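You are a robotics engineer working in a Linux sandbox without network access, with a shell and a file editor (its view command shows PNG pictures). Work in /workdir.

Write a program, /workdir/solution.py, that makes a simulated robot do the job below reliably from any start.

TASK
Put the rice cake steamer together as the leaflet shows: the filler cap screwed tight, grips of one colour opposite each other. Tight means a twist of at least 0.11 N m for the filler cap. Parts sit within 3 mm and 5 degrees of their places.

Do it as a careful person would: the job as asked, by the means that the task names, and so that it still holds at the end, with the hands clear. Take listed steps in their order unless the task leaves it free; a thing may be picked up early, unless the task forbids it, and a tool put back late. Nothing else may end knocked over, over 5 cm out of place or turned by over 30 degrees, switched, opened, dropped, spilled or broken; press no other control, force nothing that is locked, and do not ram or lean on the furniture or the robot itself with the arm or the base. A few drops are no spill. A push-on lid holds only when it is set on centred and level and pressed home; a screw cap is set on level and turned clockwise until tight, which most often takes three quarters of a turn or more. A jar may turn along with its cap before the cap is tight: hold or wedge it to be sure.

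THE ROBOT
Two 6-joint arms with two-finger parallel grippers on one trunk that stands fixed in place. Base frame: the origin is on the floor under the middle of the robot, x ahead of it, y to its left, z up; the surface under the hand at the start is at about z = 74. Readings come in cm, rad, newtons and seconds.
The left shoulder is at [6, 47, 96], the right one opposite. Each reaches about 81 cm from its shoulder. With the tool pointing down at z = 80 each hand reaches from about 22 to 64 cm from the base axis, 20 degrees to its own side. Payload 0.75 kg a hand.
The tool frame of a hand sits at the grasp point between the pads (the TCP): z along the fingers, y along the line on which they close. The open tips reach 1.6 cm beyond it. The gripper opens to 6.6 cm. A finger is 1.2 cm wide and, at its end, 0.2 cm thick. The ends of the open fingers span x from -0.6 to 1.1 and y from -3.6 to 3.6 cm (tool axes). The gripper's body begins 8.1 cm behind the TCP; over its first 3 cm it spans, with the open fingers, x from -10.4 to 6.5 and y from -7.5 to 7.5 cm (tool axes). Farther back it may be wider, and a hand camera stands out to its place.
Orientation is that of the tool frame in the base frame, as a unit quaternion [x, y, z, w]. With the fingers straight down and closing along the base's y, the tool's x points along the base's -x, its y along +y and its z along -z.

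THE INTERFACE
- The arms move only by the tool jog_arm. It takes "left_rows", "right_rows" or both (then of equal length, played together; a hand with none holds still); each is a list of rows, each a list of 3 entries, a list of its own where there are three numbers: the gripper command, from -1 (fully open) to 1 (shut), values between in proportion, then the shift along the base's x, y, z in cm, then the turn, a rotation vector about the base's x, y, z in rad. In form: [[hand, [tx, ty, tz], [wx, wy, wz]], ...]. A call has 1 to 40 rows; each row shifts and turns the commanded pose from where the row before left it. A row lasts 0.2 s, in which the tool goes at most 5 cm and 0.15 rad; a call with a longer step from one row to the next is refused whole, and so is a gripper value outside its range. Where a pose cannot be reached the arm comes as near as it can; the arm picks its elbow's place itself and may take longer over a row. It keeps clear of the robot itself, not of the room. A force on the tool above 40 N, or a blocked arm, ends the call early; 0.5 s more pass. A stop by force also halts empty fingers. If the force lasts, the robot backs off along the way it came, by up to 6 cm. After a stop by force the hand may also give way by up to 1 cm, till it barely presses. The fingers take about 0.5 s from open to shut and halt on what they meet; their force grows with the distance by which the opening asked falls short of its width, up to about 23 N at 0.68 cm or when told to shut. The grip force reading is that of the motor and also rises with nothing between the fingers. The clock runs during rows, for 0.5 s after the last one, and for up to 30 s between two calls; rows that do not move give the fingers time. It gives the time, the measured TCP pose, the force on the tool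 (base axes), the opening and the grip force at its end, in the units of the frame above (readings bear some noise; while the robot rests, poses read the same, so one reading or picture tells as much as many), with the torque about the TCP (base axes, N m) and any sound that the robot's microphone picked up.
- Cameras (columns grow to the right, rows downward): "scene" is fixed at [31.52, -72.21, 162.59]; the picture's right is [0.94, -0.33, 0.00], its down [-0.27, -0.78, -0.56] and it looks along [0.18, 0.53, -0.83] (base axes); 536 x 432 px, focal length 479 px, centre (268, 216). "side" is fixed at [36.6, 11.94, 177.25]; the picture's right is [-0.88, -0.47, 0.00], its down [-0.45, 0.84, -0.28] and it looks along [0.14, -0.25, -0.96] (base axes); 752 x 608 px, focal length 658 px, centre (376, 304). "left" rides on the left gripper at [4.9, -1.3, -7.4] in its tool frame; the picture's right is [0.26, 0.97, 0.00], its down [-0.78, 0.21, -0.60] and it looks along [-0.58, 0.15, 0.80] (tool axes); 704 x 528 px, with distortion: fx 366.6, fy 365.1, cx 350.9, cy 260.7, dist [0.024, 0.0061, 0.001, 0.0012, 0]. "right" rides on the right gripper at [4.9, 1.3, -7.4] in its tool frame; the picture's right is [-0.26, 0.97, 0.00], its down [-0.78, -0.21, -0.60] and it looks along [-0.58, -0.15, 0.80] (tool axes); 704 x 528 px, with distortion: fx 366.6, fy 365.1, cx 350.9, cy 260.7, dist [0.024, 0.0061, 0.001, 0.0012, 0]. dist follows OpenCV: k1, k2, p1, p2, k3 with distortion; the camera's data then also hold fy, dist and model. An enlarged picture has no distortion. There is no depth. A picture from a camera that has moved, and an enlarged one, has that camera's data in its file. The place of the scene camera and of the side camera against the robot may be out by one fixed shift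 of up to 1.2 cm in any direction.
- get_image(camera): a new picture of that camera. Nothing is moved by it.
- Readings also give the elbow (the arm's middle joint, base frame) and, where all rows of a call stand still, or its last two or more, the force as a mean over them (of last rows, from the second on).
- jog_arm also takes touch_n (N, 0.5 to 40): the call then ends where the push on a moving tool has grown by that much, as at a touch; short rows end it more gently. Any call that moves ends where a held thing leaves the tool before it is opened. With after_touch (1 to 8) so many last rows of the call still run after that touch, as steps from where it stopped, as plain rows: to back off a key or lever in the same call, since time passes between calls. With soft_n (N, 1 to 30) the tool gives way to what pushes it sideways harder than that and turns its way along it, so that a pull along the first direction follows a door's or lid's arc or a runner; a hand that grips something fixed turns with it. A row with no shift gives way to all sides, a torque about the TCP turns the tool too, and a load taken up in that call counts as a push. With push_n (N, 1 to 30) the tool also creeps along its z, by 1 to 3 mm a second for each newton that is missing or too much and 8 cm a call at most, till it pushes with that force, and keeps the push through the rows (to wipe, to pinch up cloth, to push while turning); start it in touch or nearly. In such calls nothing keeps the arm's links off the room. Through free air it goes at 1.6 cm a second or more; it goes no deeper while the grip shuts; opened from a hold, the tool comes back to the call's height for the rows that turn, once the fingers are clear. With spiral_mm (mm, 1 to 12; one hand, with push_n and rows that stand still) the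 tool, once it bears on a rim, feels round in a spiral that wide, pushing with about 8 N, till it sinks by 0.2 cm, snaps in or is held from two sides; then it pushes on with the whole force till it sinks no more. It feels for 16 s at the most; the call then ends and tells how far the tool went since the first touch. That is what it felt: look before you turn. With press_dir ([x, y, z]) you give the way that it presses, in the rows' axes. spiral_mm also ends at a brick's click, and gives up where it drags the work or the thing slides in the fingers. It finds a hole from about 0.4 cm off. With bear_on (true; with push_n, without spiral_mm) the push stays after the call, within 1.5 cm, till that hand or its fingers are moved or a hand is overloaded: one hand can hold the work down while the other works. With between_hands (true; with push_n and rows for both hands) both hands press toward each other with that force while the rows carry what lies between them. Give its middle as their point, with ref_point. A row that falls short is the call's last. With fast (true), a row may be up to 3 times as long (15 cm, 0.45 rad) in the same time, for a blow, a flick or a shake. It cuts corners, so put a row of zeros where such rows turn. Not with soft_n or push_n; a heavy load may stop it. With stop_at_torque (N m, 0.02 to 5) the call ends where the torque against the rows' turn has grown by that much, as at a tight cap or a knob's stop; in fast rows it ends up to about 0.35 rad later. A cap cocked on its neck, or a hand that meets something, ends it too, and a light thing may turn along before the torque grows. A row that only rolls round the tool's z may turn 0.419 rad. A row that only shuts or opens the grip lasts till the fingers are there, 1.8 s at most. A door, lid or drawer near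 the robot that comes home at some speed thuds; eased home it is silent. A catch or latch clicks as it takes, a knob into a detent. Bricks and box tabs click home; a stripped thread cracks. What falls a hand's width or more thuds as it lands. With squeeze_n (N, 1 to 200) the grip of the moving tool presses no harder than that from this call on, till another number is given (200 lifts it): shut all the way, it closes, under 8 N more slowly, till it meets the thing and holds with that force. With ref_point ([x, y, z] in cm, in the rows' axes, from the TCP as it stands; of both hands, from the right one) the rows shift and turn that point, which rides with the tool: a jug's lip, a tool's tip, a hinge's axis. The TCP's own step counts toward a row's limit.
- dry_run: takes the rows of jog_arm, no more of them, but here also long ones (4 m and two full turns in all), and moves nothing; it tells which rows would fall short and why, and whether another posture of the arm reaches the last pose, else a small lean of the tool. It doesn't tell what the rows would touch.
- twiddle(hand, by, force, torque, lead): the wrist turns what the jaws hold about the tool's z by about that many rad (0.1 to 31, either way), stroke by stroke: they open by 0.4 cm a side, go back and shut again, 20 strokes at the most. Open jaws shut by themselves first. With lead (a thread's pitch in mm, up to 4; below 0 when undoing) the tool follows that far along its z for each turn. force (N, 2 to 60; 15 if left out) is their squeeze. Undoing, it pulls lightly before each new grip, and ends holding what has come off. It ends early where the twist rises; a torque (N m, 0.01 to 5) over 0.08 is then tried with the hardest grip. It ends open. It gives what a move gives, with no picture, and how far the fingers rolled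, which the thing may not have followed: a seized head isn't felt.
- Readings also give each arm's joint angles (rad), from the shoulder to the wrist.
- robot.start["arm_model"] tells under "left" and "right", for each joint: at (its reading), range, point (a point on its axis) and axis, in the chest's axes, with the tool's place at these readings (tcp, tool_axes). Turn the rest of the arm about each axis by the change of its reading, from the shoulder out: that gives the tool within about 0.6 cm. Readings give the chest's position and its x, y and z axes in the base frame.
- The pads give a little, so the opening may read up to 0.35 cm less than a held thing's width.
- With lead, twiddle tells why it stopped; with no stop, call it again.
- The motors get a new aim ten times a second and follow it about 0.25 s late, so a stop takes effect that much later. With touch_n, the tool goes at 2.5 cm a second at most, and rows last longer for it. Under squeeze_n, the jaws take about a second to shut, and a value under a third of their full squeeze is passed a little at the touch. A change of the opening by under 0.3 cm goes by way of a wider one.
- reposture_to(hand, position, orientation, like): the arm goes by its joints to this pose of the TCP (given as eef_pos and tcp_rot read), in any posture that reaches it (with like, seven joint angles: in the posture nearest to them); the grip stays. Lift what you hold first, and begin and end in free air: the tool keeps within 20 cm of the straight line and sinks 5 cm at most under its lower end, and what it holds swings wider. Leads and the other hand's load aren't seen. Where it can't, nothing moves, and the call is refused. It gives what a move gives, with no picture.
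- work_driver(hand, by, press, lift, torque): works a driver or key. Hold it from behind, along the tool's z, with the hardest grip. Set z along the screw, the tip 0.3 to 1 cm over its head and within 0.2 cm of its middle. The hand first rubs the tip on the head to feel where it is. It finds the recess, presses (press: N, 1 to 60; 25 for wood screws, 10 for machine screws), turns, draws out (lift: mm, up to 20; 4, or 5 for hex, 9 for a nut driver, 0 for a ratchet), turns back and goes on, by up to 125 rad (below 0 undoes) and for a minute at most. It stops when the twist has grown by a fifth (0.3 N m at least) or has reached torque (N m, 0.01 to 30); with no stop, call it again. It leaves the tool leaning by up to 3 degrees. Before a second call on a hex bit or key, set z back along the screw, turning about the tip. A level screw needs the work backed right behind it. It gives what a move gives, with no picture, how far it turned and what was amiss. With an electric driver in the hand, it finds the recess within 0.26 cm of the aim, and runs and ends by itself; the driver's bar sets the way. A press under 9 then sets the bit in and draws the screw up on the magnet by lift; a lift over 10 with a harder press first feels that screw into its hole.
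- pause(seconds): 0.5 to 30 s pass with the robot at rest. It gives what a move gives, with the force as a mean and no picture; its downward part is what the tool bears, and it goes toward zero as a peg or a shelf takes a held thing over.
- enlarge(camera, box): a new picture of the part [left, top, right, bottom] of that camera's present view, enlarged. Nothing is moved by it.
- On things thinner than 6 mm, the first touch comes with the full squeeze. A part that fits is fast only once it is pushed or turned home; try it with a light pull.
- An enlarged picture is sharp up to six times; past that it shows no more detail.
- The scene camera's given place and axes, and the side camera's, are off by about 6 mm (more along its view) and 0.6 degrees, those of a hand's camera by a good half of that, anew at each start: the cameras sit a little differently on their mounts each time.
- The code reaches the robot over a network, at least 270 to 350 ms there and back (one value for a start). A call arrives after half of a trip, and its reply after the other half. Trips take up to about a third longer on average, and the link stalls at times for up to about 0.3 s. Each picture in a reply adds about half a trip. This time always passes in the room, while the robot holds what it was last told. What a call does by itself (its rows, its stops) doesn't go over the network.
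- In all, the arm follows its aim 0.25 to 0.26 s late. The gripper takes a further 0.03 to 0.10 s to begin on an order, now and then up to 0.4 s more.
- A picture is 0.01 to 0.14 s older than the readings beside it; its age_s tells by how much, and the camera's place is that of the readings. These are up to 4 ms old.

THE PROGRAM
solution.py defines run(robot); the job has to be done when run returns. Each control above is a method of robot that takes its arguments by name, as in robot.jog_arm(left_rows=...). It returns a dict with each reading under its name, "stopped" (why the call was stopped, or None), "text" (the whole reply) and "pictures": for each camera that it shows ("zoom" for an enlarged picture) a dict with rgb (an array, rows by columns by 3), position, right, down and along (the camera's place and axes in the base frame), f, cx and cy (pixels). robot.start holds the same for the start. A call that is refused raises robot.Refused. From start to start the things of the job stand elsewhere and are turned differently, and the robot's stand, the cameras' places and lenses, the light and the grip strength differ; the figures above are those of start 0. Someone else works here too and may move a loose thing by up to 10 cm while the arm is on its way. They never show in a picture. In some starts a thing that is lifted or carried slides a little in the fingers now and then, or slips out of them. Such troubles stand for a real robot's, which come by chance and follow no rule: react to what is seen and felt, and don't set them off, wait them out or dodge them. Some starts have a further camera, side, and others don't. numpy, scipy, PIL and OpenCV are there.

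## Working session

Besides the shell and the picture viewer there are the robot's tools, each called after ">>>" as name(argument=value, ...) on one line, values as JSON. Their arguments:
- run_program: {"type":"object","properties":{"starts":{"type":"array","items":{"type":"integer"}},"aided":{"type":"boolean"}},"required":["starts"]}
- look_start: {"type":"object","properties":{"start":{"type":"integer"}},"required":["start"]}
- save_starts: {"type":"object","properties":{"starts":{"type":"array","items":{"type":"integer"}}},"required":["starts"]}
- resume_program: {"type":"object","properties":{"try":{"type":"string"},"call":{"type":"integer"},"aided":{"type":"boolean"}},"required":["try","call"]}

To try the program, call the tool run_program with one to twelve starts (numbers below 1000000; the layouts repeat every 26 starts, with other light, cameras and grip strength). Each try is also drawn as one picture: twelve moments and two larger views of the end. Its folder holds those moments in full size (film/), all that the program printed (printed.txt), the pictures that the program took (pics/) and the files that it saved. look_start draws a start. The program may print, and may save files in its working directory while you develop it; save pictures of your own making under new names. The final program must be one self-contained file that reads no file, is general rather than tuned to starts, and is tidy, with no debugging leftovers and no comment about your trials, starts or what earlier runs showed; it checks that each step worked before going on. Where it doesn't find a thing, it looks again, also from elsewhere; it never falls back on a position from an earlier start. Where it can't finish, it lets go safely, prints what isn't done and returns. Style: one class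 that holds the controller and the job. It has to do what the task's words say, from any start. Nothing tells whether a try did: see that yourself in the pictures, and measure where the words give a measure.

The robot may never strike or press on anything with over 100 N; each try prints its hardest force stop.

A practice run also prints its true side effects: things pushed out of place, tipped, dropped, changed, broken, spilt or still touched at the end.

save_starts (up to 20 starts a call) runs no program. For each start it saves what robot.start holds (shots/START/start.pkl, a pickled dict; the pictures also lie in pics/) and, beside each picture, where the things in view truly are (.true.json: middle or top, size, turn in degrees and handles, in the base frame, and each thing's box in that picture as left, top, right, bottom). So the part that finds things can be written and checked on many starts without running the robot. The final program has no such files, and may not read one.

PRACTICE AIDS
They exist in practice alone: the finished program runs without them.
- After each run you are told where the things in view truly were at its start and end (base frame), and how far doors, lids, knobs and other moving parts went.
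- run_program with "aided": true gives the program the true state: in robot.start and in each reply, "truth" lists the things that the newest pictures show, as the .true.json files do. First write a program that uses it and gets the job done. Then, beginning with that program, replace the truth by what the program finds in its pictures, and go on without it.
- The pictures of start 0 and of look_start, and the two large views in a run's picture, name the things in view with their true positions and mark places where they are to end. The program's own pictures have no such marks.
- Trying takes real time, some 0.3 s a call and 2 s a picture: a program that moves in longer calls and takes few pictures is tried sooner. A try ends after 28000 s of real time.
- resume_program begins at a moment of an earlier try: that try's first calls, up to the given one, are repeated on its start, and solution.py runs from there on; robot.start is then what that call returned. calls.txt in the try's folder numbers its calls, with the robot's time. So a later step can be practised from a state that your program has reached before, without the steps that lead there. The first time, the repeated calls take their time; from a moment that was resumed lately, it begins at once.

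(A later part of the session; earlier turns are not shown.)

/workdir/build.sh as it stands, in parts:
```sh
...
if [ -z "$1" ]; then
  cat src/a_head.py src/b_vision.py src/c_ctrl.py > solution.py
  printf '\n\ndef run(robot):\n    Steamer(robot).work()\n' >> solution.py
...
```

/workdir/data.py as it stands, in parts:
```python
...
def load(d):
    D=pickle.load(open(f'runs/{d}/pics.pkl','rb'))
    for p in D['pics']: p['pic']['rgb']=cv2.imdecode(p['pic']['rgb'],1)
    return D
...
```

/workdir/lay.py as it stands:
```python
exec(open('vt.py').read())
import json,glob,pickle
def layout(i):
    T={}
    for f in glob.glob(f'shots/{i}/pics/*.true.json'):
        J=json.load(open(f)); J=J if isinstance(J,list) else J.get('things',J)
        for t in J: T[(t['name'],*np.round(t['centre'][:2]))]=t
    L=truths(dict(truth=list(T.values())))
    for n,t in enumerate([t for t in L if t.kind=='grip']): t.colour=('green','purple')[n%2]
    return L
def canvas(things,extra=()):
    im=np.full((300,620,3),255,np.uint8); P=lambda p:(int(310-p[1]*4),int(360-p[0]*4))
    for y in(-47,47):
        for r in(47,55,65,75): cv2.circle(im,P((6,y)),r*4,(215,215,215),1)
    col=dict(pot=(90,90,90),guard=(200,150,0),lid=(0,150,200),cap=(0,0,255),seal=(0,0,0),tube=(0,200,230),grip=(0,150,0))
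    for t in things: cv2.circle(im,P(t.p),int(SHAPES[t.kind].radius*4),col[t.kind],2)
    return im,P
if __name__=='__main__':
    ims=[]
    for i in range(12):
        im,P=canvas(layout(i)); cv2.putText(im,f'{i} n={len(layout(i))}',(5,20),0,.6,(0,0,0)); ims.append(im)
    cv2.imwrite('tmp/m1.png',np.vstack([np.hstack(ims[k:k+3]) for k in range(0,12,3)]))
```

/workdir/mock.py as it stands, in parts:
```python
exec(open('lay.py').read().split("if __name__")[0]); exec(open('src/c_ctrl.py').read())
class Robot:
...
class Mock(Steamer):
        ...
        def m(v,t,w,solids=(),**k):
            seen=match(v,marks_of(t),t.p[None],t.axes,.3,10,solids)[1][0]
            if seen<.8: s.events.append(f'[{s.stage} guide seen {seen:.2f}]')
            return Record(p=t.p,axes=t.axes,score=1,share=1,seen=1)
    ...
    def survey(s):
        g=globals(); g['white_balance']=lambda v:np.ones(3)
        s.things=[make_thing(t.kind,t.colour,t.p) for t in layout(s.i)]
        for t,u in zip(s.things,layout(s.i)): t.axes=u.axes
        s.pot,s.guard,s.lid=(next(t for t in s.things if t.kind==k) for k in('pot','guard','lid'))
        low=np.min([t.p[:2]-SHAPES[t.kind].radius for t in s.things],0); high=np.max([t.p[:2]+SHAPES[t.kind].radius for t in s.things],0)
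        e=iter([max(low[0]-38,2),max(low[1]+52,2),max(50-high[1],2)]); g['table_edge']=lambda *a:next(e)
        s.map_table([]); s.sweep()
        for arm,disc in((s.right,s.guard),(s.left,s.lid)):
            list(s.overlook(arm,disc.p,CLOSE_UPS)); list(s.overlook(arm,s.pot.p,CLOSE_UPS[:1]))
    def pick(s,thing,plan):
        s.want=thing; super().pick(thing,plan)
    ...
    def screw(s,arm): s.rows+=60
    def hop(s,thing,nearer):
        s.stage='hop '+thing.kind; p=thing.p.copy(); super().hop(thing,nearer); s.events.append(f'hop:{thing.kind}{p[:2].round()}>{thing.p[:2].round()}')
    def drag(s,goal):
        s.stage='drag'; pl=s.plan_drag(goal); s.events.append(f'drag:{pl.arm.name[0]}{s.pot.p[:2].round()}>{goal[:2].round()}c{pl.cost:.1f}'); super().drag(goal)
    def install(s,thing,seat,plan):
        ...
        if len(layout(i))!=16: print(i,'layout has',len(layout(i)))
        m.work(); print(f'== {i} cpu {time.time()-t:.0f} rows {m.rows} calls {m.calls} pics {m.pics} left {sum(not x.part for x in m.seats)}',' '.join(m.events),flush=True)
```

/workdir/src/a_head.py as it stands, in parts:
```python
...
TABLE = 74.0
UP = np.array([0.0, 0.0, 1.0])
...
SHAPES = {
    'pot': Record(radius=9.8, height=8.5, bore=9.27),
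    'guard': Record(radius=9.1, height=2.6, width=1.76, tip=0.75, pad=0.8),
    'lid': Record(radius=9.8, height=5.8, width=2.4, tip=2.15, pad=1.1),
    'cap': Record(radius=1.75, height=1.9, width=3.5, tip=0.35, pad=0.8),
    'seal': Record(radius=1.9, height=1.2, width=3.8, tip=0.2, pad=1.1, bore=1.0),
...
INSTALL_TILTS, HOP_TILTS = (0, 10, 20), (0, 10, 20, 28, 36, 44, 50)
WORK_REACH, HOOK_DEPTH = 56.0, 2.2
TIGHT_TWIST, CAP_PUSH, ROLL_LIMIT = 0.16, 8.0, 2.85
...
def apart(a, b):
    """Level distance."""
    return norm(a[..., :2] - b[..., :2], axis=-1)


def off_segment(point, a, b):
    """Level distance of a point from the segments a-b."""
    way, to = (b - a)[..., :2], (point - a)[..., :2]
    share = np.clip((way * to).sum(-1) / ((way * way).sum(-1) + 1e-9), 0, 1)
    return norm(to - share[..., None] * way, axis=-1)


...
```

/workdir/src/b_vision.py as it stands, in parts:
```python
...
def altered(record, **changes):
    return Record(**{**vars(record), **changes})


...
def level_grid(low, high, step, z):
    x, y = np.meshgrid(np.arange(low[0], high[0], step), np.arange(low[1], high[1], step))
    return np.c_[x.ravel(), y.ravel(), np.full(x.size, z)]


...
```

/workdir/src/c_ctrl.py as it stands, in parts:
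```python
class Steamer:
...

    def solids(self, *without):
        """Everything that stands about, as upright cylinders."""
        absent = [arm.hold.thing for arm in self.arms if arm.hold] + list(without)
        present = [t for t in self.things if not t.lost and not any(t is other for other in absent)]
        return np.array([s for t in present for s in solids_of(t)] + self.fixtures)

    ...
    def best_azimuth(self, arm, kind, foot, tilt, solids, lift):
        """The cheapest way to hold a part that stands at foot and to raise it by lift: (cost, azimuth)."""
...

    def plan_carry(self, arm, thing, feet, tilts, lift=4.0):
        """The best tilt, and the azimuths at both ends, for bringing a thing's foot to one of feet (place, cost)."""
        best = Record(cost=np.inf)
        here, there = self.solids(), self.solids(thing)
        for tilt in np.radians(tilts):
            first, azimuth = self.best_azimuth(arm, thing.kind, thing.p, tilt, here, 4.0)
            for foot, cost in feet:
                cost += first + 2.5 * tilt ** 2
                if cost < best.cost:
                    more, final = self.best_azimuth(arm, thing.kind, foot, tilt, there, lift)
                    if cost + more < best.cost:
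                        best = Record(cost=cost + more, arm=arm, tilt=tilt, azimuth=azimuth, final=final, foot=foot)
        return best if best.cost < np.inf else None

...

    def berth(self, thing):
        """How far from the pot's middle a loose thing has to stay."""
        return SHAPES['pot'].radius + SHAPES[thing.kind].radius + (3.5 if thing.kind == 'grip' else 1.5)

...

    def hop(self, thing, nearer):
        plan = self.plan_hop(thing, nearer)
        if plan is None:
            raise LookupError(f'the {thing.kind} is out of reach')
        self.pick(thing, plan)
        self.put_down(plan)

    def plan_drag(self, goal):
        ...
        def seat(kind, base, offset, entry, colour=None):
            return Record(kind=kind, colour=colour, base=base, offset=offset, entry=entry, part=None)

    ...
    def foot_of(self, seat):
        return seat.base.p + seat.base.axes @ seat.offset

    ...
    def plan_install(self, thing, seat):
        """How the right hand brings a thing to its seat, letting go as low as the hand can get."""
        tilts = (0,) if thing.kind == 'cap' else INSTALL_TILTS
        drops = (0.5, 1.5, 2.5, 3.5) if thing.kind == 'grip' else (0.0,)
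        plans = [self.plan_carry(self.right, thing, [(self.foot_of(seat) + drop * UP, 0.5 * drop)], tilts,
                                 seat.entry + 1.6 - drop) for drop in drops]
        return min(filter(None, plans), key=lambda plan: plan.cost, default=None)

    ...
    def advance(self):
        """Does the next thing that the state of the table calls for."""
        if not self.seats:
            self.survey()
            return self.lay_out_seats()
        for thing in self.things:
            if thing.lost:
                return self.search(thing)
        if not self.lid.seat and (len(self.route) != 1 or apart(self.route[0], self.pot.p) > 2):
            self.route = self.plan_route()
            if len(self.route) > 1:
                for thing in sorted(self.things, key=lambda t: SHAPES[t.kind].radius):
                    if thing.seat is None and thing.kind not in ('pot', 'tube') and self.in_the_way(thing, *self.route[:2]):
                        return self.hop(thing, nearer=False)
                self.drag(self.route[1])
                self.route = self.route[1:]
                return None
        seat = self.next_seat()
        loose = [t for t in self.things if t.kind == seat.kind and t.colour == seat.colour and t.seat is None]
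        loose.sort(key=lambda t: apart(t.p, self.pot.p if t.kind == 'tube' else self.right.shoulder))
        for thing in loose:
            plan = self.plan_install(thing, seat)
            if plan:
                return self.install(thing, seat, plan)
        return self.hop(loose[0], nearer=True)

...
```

View /workdir/tmp/m1.png

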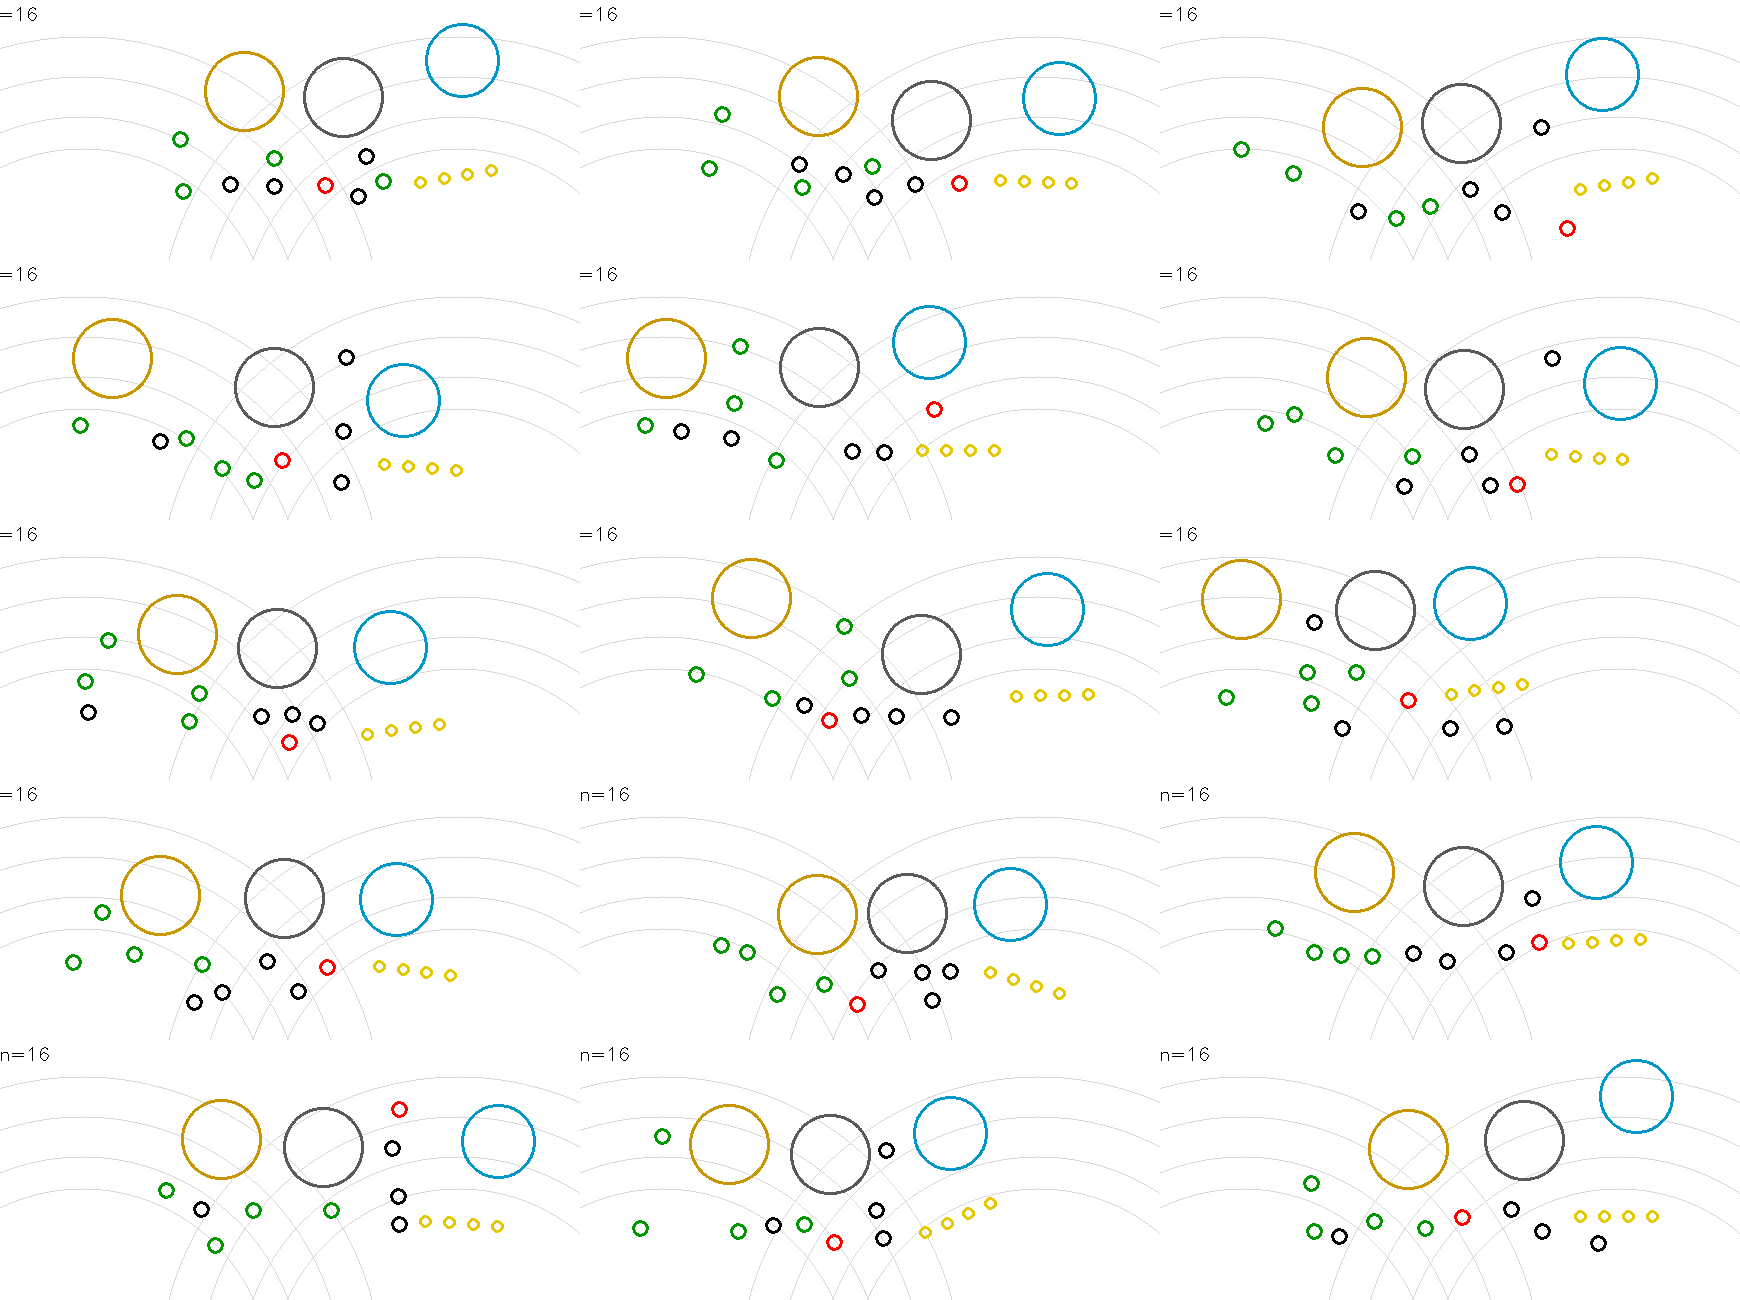

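View /workdir/tmp/m2.png

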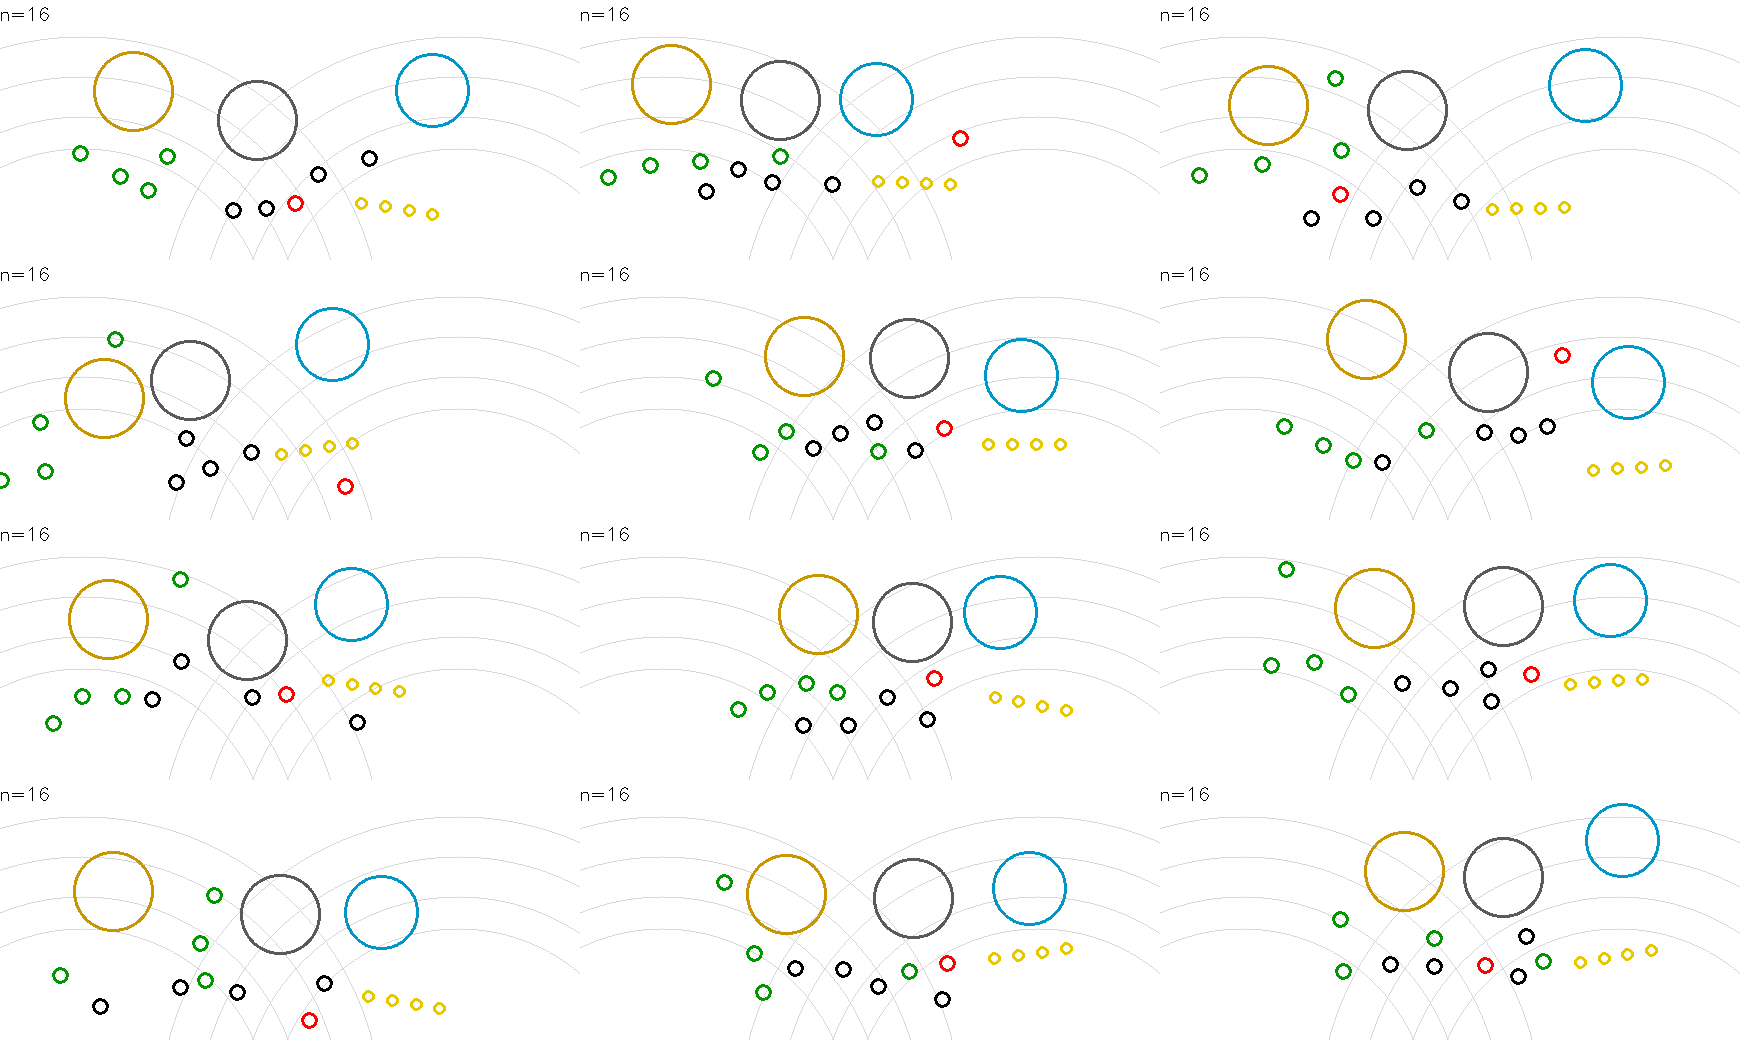

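```bash
cd /workdir && python - <<'EOF'
import re
s=open('src/c_ctrl.py').read()
a=s.index("    def plan_carry("); b=s.index("    def berth(")
s=s[:a]+'''    def plan_carry(self, arm, thing, spots, tilts, lift=4.0):
        """The best of the spots to bring a thing to, with the hand's tilt and its azimuths at both ends."""
        best = Record(cost=np.inf)
        for tilt in np.radians(tilts):
            first, azimuth = self.best_azimuth(arm, thing.kind, thing.p, tilt, self.solids(), 4.0)
            for spot in spots:
                cost = spot.cost + first + 2.5 * tilt ** 2
                if cost < best.cost:
                    solids = self.solids(thing, *spot.blockers)
                    more, final = self.best_azimuth(arm, thing.kind, spot.foot, tilt, solids, lift)
                    if cost + more < best.cost:
                        best = altered(spot, cost=cost + more, arm=arm, tilt=tilt, azimuth=azimuth, final=final)
        return best if best.cost < np.inf else None

    def spots_for(self, thing, reserved=()):
        """Places on the table for a thing, off the pot's route and the reserved places, best first.

        For a disc they may have small parts on them, which then have to go first.
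        """
        radius = SHAPES[thing.kind].radius
        inset = min(radius + 2, 7)
        feet = level_grid(self.table[0] + inset, self.table[1] - inset, 2.0, TABLE)
        small = [t for t in self.loose() if radius > 5 > SHAPES[t.kind].radius and t.kind != 'tube']
        blocks = np.array([apart(feet, t.p) < self.berth(t) for t in small]).reshape(-1, len(feet))
        solids = self.solids(thing, *small)
        gap = (apart(feet[:, None], solids[:, :2]) - solids[:, 3] - radius
               - np.clip(solids[:, 4] - TABLE - 6, 0, 12) / 3).min(1)
        for a, b in [*zip(self.route, self.route[1:]), *zip(reserved, reserved)]:
            gap = np.minimum(gap, off_segment(feet, a, b) - self.berth(thing) + 1)
        cost = np.interp(apart(feet, self.right.shoulder), *COST_OF_REACH) + 0.02 * apart(feet, thing.p)
        cost += 0.5 * np.clip(4 - gap, 0, None) + 2.5 * blocks.sum(0)
        return [Record(foot=feet[k], cost=cost[k], blockers=[t for t, hit in zip(small, blocks[:, k]) if hit])
                for k in np.argsort(cost) if gap[k] > 1.5]

    def plan_hop(self, thing, nearer, reserved):
        """How to set a thing down elsewhere; if asked, nearer to the right arm than it is."""
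        limit = apart(thing.p, self.right.shoulder) - 3 if nearer else np.inf
        spots = [spot for spot in self.spots_for(thing, reserved) if apart(spot.foot, self.right.shoulder) < limit]
        plans = [self.plan_carry(arm, thing, [s for s in spots if 28 < apart(s.foot, arm.shoulder) < 72][:120], HOP_TILTS)
                 for arm in self.arms]
        return min(filter(None, plans), key=lambda plan: plan.cost, default=None)

'''+s[b:]
s=s.replace('''    def solids(self, *without):''','''    def loose(self):
        return [thing for thing in self.things if thing.seat is None and thing.kind != 'pot']

    def solids(self, *without):''')
s=s.replace('''    def hop(self, thing, nearer):
        plan = self.plan_hop(thing, nearer)
        if plan is None:
            raise LookupError(f'the {thing.kind} is out of reach')
        self.pick(thing, plan)
        self.put_down(plan)
''','''    def hop(self, thing, nearer=False, reserved=()):
        """Sets a thing down elsewhere, or else first something that is in its way."""
        plan = self.plan_hop(thing, nearer, reserved)
        if plan is None:
            raise LookupError(f'the {thing.kind} is out of reach')
        if plan.blockers:
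            self.hop(plan.blockers[0], reserved=[plan.foot])
        else:
            self.pick(thing, plan)
            self.put_down(plan)
''')
s=s.replace('''        plans = [self.plan_carry(self.right, thing, [(self.foot_of(seat) + drop * UP, 0.5 * drop)], tilts,
                                 seat.entry + 1.6 - drop) for drop in drops]''','''        spots = [Record(foot=self.foot_of(seat) + drop * UP, cost=0.5 * drop, blockers=[]) for drop in drops]
        plans = [self.plan_carry(self.right, thing, [spot], tilts, seat.entry + 1.6 - drop)
                 for spot, drop in zip(spots, drops)]''')
s=s.replace("return self.hop(thing, nearer=False)","return self.hop(thing)")
open('src/c_ctrl.py','w').write(s)
s=open('src/a_head.py').read()
s=s.replace("WORK_REACH, HOOK_DEPTH","# What it costs, a hop being about 3, to leave a part so far from the right shoulder.\nCOST_OF_REACH = (30, 38, 54, 62, 64, 68, 72, 100), (2.0, 0.0, 0.0, 2.0, 4.0, 5.0, 10.0, 20.0)\nWORK_REACH, HOOK_DEPTH")
open('src/a_head.py','w').write(s)
s=open('mock.py').read()
s=s.replace('''    def hop(s,thing,nearer):
        s.stage='hop '+thing.kind; p=thing.p.copy(); super().hop(thing,nearer); s.events.append(f'hop:{thing.kind}{p[:2].round()}>{thing.p[:2].round()}')
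''','''    def hop(s,thing,nearer=False,reserved=()):
        s.stage='hop '+thing.kind; super().hop(thing,nearer,reserved)
    def put_down(s,plan):
        t=plan.arm.hold.thing; p=t.p.copy(); super().put_down(plan); s.hops+=1
        s.events.append('%s:%s(%d,%d)>(%d,%d)t%d'%(plan.arm.name[0],t.kind,*p[:2],*t.p[:2],round(np.degrees(plan.tilt))))
    hops=0
''').replace("pics {m.pics}","pics {m.pics} hops {m.hops}").replace("f'drag:{pl.arm.name[0]}{s.pot.p[:2].round()}>{goal[:2].round()}c{pl.cost:.1f}'","'%s:POT(%d,%d)>(%d,%d)c%.1f'%(pl.arm.name[0],*s.pot.p[:2],*goal[:2],pl.cost)")
s=s.replace("max(50-high[1],2)","max(53-high[1],2)")
open('mock.py','w').write(s)
EOF
python - <<'EOF'
import pickle,numpy as np
S=pickle.load(open('/workdir/shots/0/start.pkl','rb')); print(np.array(S['arm_model']['left']['range']),np.array(S['arm_model']['right']['range']))
EOF
(python mock.py 0 1 2 3 4 5 > tmp/mk0.txt 2>&1 & python mock.py 6 7 8 9 10 11 > tmp/mk1.txt 2>&1; wait); cat tmp/mk0.txt tmp/mk1.txt | cut -c1-1500
```

```text
[[-3.05433  3.05433]
 [-1.81514  1.22173]
 [ 0.       0.     ]
 [ 0.03491  3.10669]
 [-3.05433  3.05433]
 [-1.8326   2.19911]
 [-3.05433  3.05433]] [[-3.05433  3.05433]
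 [-1.81514  1.22173]
 [ 0.       0.     ]
 [ 0.03491  3.10669]
 [-3.05433  3.05433]
 [-1.8326   2.19911]
 [-3.05433  3.05433]]
== 0 cpu 11 rows 2969 calls 504 pics 185 hops 8 left 0 r:POT(65,-18)>(64,-27)c0.1 r:POT(64,-27)>(58,-35)c0.1 r:guard(75,-48)>(60,-14)t36 in:guard c3.5 t20 r:grip(50,-1)>(58,-53)t20 r:seal(43,-1)>(56,-17)t10 r:cap(43,-13)>(64,-55)t10 l:lid(67,6)>(44,-8)t50 in:lid c1.8 t0 in:cap c3.1 t0 in:seal c4.4 t10 in:seal c6.4 t10 in:seal c4.4 t10 l:seal(44,9)>(41,-5)t20 in:seal c3.8 t0 in:grip c3.8 t20 in:grip c3.6 t20 l:grip(42,21)>(40,-5)t20 l:grip(55,22)>(40,-5)t20
== 1 cpu 11 rows 3074 calls 528 pics 193 hops 10 left 0 r:cap(44,-27)>(54,-41)t0 r:POT(59,-20)>(54,-25)c0.0 in:guard c3.2 t10 r:seal(46,1)>(58,-49)t20 r:grip(48,-5)>(56,-57)t10 l:lid(65,7)>(53,0)t44 r:seal(40,-6)>(40,-21)t0 r:lid(53,0)>(49,-2)t28 in:lid c2.4 t20 in:seal c4.3 t20 in:seal c4.9 t10 in:seal c4.2 t0 l:seal(48,12)>(40,-5)t20 in:seal c3.7 t0 in:tube c1.6 t20 l:grip(43,11)>(40,-5)t20 in:grip c4.6 t20 [in grip guide seen 0.76] in:grip c2.1 t10 l:grip(48,35)>(40,-5)t20 in:grip c1.9 t10 l:grip(61,32)>(40,-5)t20
== 2 cpu 12 rows 2883 calls 481 pics 178 hops 7 left 0 r:seal(58,-27)>(54,-39)t0 r:POT(59,-7)>(50,-23)c0.1 in:guard c4.4 t20 r:grip(35,8)>(58,-47)t20 r:grip(38,0)>(56,-55)t10 l:lid(58,16)>(36,2)t10 in:lid c2.1 t0 in:seal c4.3 t10 in:seal c4.6 t0 in:seal c4.8 t10 l:seal(37,17)>(32,-1)t0 in:seal c3.9 t0 in:grip c2.8 t10 in:grip c2.8 t10 l:grip(46,34)>(32,-1)t0 l:grip(52,47)>(32,-1)t36
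== 3 cpu 12 rows 3046 calls 520 pics 193 hops 10 left 0 r:seal(47,-18)>(48,-48)t0 r:guard(54,-33)>(57,-37)t0 r:POT(58,-1)>(48,-14)c7.9 [drag glide room -0.3 [58.1  -1.    9.27  9.8  82.5 ] other 46 lim (array([3, 5]), array([ 0.63,  0.4 ,  2.17, -3.12,  0.19,  3.13]))] [drag glide room 0.5 [ 48.2  -14.2    9.27   9.8   82.5 ] other 54 lim (array([3, 5]), array([ 0.64,  0.43,  2.1 , -3.05,  0.16,  3.07]))] [drag glide room 0.8 [ 38.9 -28.5  -9.    1.4  87.2] other 53 lim (array([3, 5]), array([ 0.64,  0.39,  2.1 , -3.03,  0.12,  3.04]))] in:guard c3.1 t0 r:grip(34,3)>(52,-30)t10 l:grip(37,11)>(34,-10)t20 r:cap(39,-3)>(48,-38)t0 l:lid(65,39)>(37,6)t10 in:lid c2.4 t20 in:seal c3.9 t10 in:seal c4.1 t0 r:seal(65,-19)>(56,-38)t28 in:seal c4.0 t0 l:seal(44,27)>(34,-2)t10 in:seal c3.7 t0 in:tube c1.6 t20 in:grip c4.5 t20 in:grip c3.4 t10 l:grip(45,20)>(34,0)t0 in:grip c1.8 t10 l:grip(48,47)>(34,-2)t36
Cannot go on: the guard is out of reach
== 4 cpu 2 rows 557 calls 60 pics 41 hops 1 left 15 l:POT(63,7)>(55,0)c0.6 r:cap(52,-21)>(43,-48)t0
== 5 cpu 10 rows 2783 calls 470 pics 173 hops 6 left 0 r:POT(57,-8)>(51,-18)c1.0 in:guard c3.1 t0 r:grip(40,4)>(55,-34)t20 r:seal(33,6)>(53,-42)t10 l:lid(60,16)>(36,4)t20 in:lid c2.5 t10 in:seal c3.9 t10 in:seal c4.1 t10 in:seal c4.9 t10 in:seal c5.1 t20 in:tube c1.6 t20 in:tube c1.8 t20 in:grip c3.6 t20 l:grip(41,23)>(33,0)t0 in:grip c3.5 t20 l:grip(49,41)>(33,0)t0 l:grip(51,34)>(33,0)t0
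== 6 cpu 12 rows 3338 calls 551 pics 203 hops 12 left 0 r:seal(41,2)>(50,-46)t10 r:seal(41,-5)>(58,-46)t0 r:seal(39,-11)>(34,1)t0 l:POT(57,-1)>(46,-12)c2.7 in:guard c3.1 t0 l:grip(39,20)>(46,1)t10 l:grip(46,17)>(54,1)t28 l:lid(61,23)>(37,14)t10 [hop lid travel room 2.2 [ 58.45 -46.1   -9.     1.9   75.2 ] other 20 lim (array([3, 5]), array([ 0.28,  0.51,  2.03,  3.14,  0.17, -3.14]))] [hop lid glide room 1.7 [ 58.45 -46.1   -9.     1.9   75.2 ] other 70 lim (array([3, 5]), array([ 0.28,  0.56,  2.02, -3.14,  0.21,  3.14]))] [hop lid glide room 0.9 [ 55.55 -33.    -9.     1.2   77.07] other 69 lim (array([3, 5]), array([0.28, 0.42, 2.03, 3.14, 0.07, 3.14]))] r:lid(37,14)>(55,-33)t44 in:lid c1.9 t0 in:seal c4.0 t10 in:seal c4.1 t10 in:seal c3.9 t0 l:seal(41,45)>(34,0)t10 in:seal c4.1 t0 in:tube c1.6 t20 in:tube c1.8 t20 l:grip(59,40)>(34,0)t0 in:grip c3.7 t20 l:grip(46,1)>(34,0)t28 in:grip c3.7 t20 l:grip(54,1)>(34,0)t28 l:grip(49,46)>(34,0)t20
== 7 cpu 10 rows 3071 calls 519 pics 188 hops 9 left 0 r:POT(56,-17)>(53,-27)c0.0 in:guard c3.5 t20 r:seal(41,-2)>(55,-45)t0 r:grip(50,0)>(59,-53)t28 r:seal(40,-11)>(55,-59)t0 l:lid(70,24)>(43,-8)t36 in:lid c1.8 t0 l:cap(39,5)>(39,-5)t20 in:seal c4.8 t10 in:seal c4.1 t0 in:seal c4.0 t0 l:seal(43,11)>(39,-3)t10 in:seal c3.8 t0 in:grip c3.5 t20 l:grip(45,19)>(39,-5)t20 in:grip c3.2 t10 l:grip(51,38)>(39,-5)t20 l:grip(63,1)>(45,-11)t50
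== 8 cpu 16 rows 3548 calls 568 pics 207 hops 12 left 0 l:grip(51,18)>(37,1)t0 [hop seal glide room 0.9 [37.9 21.9 -9.   1.9 75.2] other 57 lim (array([3, 5]), array([-0.67,  0.41,  2.27, -3.14,  0.03,  3.14]))] [hop seal glide room 4.0 [44.1  29.6  -9.    1.85 79.5 ] other 57 lim (array([3, 5]), array([-0.67,  0.38,  2.27, -3.14,  0.  ,  3.14]))] l:seal(37,21)>(37,-12)t28 r:grip(37,1)>(37,-26)t10 [hop cap travel room 3.0 [46.5 -5.3 -9.   1.4 87.2] other 28 lim (array([3, 5]), array([ 0.36,  0.27,  2.44, -3.14,  0.05,  3.14]))] [hop cap glide room 3.1 [ 37.85 -26.15  -9.     1.85  79.5 ] other 69 lim (array([3, 5]), array([ 0.36,  0.34,  2.44, -3.14,  0.12,  3.14]))] [hop cap glide room 0.9 [ 39.75 -34.25  -9.     1.75  75.9 ] other 69 lim (array([3, 5]), array([ 0.36,  0.24,  2.44, -3.14,  0.03,  3.14]))] r:cap(45,5)>(39,-34)t28 [hop guard glide room 0.9 [ 69.1  -10.2   -9.     0.88  76.6 ] other 56 lim (array([1]), array([ 0.53,  1.21,  0.68, -0.  ,  0.48,  0.  ]))] [hop guard glide room 2.0 [ 48.9 -23.1  -9.    1.4  87.2] other 56 lim (array([1]), array([ 0.53,  1.19,  0.69, -0.  ,  0.49,  0.  ]))] r:guard(69,-10)>(41,12)t44 l:POT(67,13)>(59,3)c0.6 r:POT(59,3)>(63,-30)c2.5 r:POT(63,-30)>(53,-40)c0.0 l:guard(41,12)>(41,9)t0 in:guard c5.1 t20 l:lid(70,47)>(41,10)t20 r:lid(41,10)>(65,-20)t28 in:lid c2.6 t20 in:seal c3.9 t0 in:seal c4.1 t0 in:seal c4.1 t0 l:seal(64,28)>(37,-8)t20 in:seal c3.7 t0 l:grip(44,29)>(37,-4)t10 in:grip c2.9 t10 l:grip(45,51)>(37,-4)t10 l:grip(52,30)>(
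== 9 cpu 13 rows 3191 calls 531 pics 193 hops 10 left 0 r:seal(37,-7)>(34,-26)t0 r:cap(43,-14)>(52,-44)t0 r:seal(44,0)>(60,-48)t20 r:POT(60,-3)>(40,-10)c0.2 in:guard c3.1 t0 l:lid(61,27)>(55,6)t20 [hop lid glide room 0.2 [ 40.4  -10.2    9.27   9.8   82.5 ] other 36 lim (array([1]), array([ 0.88,  1.22,  0.63, -0.34,  0.57,  0.48]))] [hop lid glide room 0.2 [ 40.4  -10.2    9.27   9.8   82.5 ] other 36 lim (array([1]), array([ 0.88,  1.2 ,  0.63, -0.33,  0.58,  0.47]))] [hop lid travel room 1.7 [ 40.4  -10.2    9.27   9.8   82.5 ] other 33 lim (array([3, 5]), array([ 0.26,  0.59,  1.86,  3.14,  0.08, -3.14]))] [hop lid glide room 1.9 [ 52.35 -44.25  -9.     1.75  75.9 ] other 71 lim (array([3, 5]), array([ 0.26,  0.64,  1.86, -3.14,  0.12,  3.14]))] [hop lid glide room 0.9 [ 59.6  -33.    -9.     1.2   77.07] other 70 lim (array([3, 5]), array([ 0.26,  0.51,  1.86,  3.14,  0.  , -3.14]))] r:lid(55,6)>(59,-33)t44 in:lid c1.9 t0 in:seal c4.0 t10 in:seal c3.8 t0 in:seal c6.6 t20 l:seal(34,18)>(34,5)t10 in:seal c5.3 t20 l:grip(46,33)>(34,5)t0 in:grip c2.6 t10 l:grip(43,16)>(34,5)t0 in:grip c2.6 t10 l:grip(56,41)>(34,5)t0 in:grip c1.6 t10 [hop grip travel room 2.3 [ 55. 553.  -9. 500. 200.] other 42 lim (array([3, 5]), array([-0.97,  0.46,  2.07,  3.14,  0.16, -3.14]))] [hop grip glide room 5.5 [ 40.4  -10.2    9.27   9.8   82.5 ] other 42 lim (array([3, 5]), array([-0.97,  0.51,  2.07,  3.14,  0.21, -3.14]))] [hop grip glide room 0.9 [34.45  5.85 -9.    1.85 79.5 ] other 41 lim (
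== 10 cpu 10 rows 2860 calls 477 pics 173 hops 6 left 0 r:seal(42,-7)>(36,-27)t0 r:seal(42,-18)>(48,-51)t0 r:POT(56,-14)>(45,-12)c0.0 in:guard c3.1 t0 [hop lid glide room 0.6 [ 45.95 -12.     9.27   9.8   82.5 ] other 35 lim (array([1]), array([ 0.89,  1.21,  0.63, -0.45,  0.48,  0.57]))] [hop lid glide room 0.3 [52.23  4.17 -9.    0.9  79.8 ] other 36 lim (array([1]), array([ 0.89,  1.25,  0.61, -0.47,  0.47,  0.6 ]))] [hop lid glide room 0.5 [ 45.95 -12.     9.27   9.8   82.5 ] other 36 lim (array([1]), array([ 0.89,  1.21,  0.63, -0.45,  0.48,  0.57]))] [hop lid travel room 0.9 [ 45.95 -12.     9.27   9.8   82.5 ] other 32 lim (array([3, 5]), array([ 0.08,  0.6 ,  1.93, -3.14,  0.26,  3.14]))] [hop lid glide room 2.0 [ 40.2 -40.9  -9.    1.4  87.2] other 79 lim (array([3, 5]), array([ 0.08,  0.65,  1.92, -3.14,  0.3 ,  3.14]))] [hop lid glide room 0.3 [ 55.49 -44.08  -9.     0.9   79.8 ] other 78 lim (array([3, 5]), array([ 0.08,  0.51,  1.93, -3.14,  0.17,  3.14]))] r:lid(56,8)>(61,-42)t50 in:lid c1.8 t0 [in lid travel room 2.7 [ 59.87 -37.14  -9.     0.9   79.8 ] other 44 lim (array([3, 5]), array([ 0.1 ,  0.48,  1.93, -3.14,  0.11,  3.14]))] in:seal c4.0 t10 in:seal c4.3 t10 in:seal c4.9 t0 in:seal c3.8 t0 in:tube c1.6 t20 in:tube c1.7 t20 in:grip c3.5 t20 l:grip(36,18)>(34,0)t0 in:grip c3.7 t20 l:grip(48,32)>(34,0)t0 l:grip(46,25)>(34,0)t0
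Cannot go on: the cap is out of reach
== 11 cpu 7 rows 1352 calls 200 pics 92 hops 8 left 13 r:seal(44,-4)>(41,-28)t10 r:seal(47,-19)>(57,-32)t0 r:POT(63,-8)>(47,-14)c0.1 in:guard c3.5 t20 l:lid(67,18)>(60,7)t36 [hop seal travel room 3.0 [ 49.27 -36.1   -9.     3.    75.2 ] other 31 lim (array([3, 5]), array([ 0.24,  0.29,  2.41,  3.14,  0.04, -3.14]))] [hop seal glide room 1.8 [ 49.5 -40.6  -9.    1.4  87.2] other 73 lim (array([3, 5]), array([ 0.24,  0.36,  2.41,  3.14,  0.11, -3.14]))] [hop seal glide room 0.9 [ 41.9 -38.1  -9.    1.9  75.2] other 72 lim (array([3, 5]), array([ 0.24,  0.25,  2.41,  3.14,  0.  , -3.14]))] r:seal(46,4)>(41,-38)t28 [hop grip travel room 3.3 [ 49.2 -34.6  -9.    1.4  87.2] other 23 lim (array([3, 5]), array([-0.09,  0.27,  2.65,  3.14,  0.65, -3.14]))] [hop grip glide room 3.4 [ 50.03 -51.1   -9.     3.    75.2 ] other 82 lim (array([3, 5]), array([-0.09,  0.36,  2.64,  3.14,  0.73, -3.14]))] [hop grip glide room 0.9 [ 41.85 -50.15  -9.     1.85  79.5 ] other 81 lim (array([3, 5]), array([-0.09,  0.14,  2.65,  3.14,  0.52, -3.14]))] r:grip(45,14)>(41,-50)t50 [hop grip travel room 4.1 [ 41.85 -50.15  -9.     1.85  79.5 ] other 71 lim (array([3, 5]), array([-0.06, -0.09,  2.6 ,  3.14,  0.1 , -3.14]))] l:grip(46,22)>(41,25)t0 l:lid(60,7)>(45,9)t28 r:lid(45,9)>(66,-43)t36 in:lid c2.4 t20
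```

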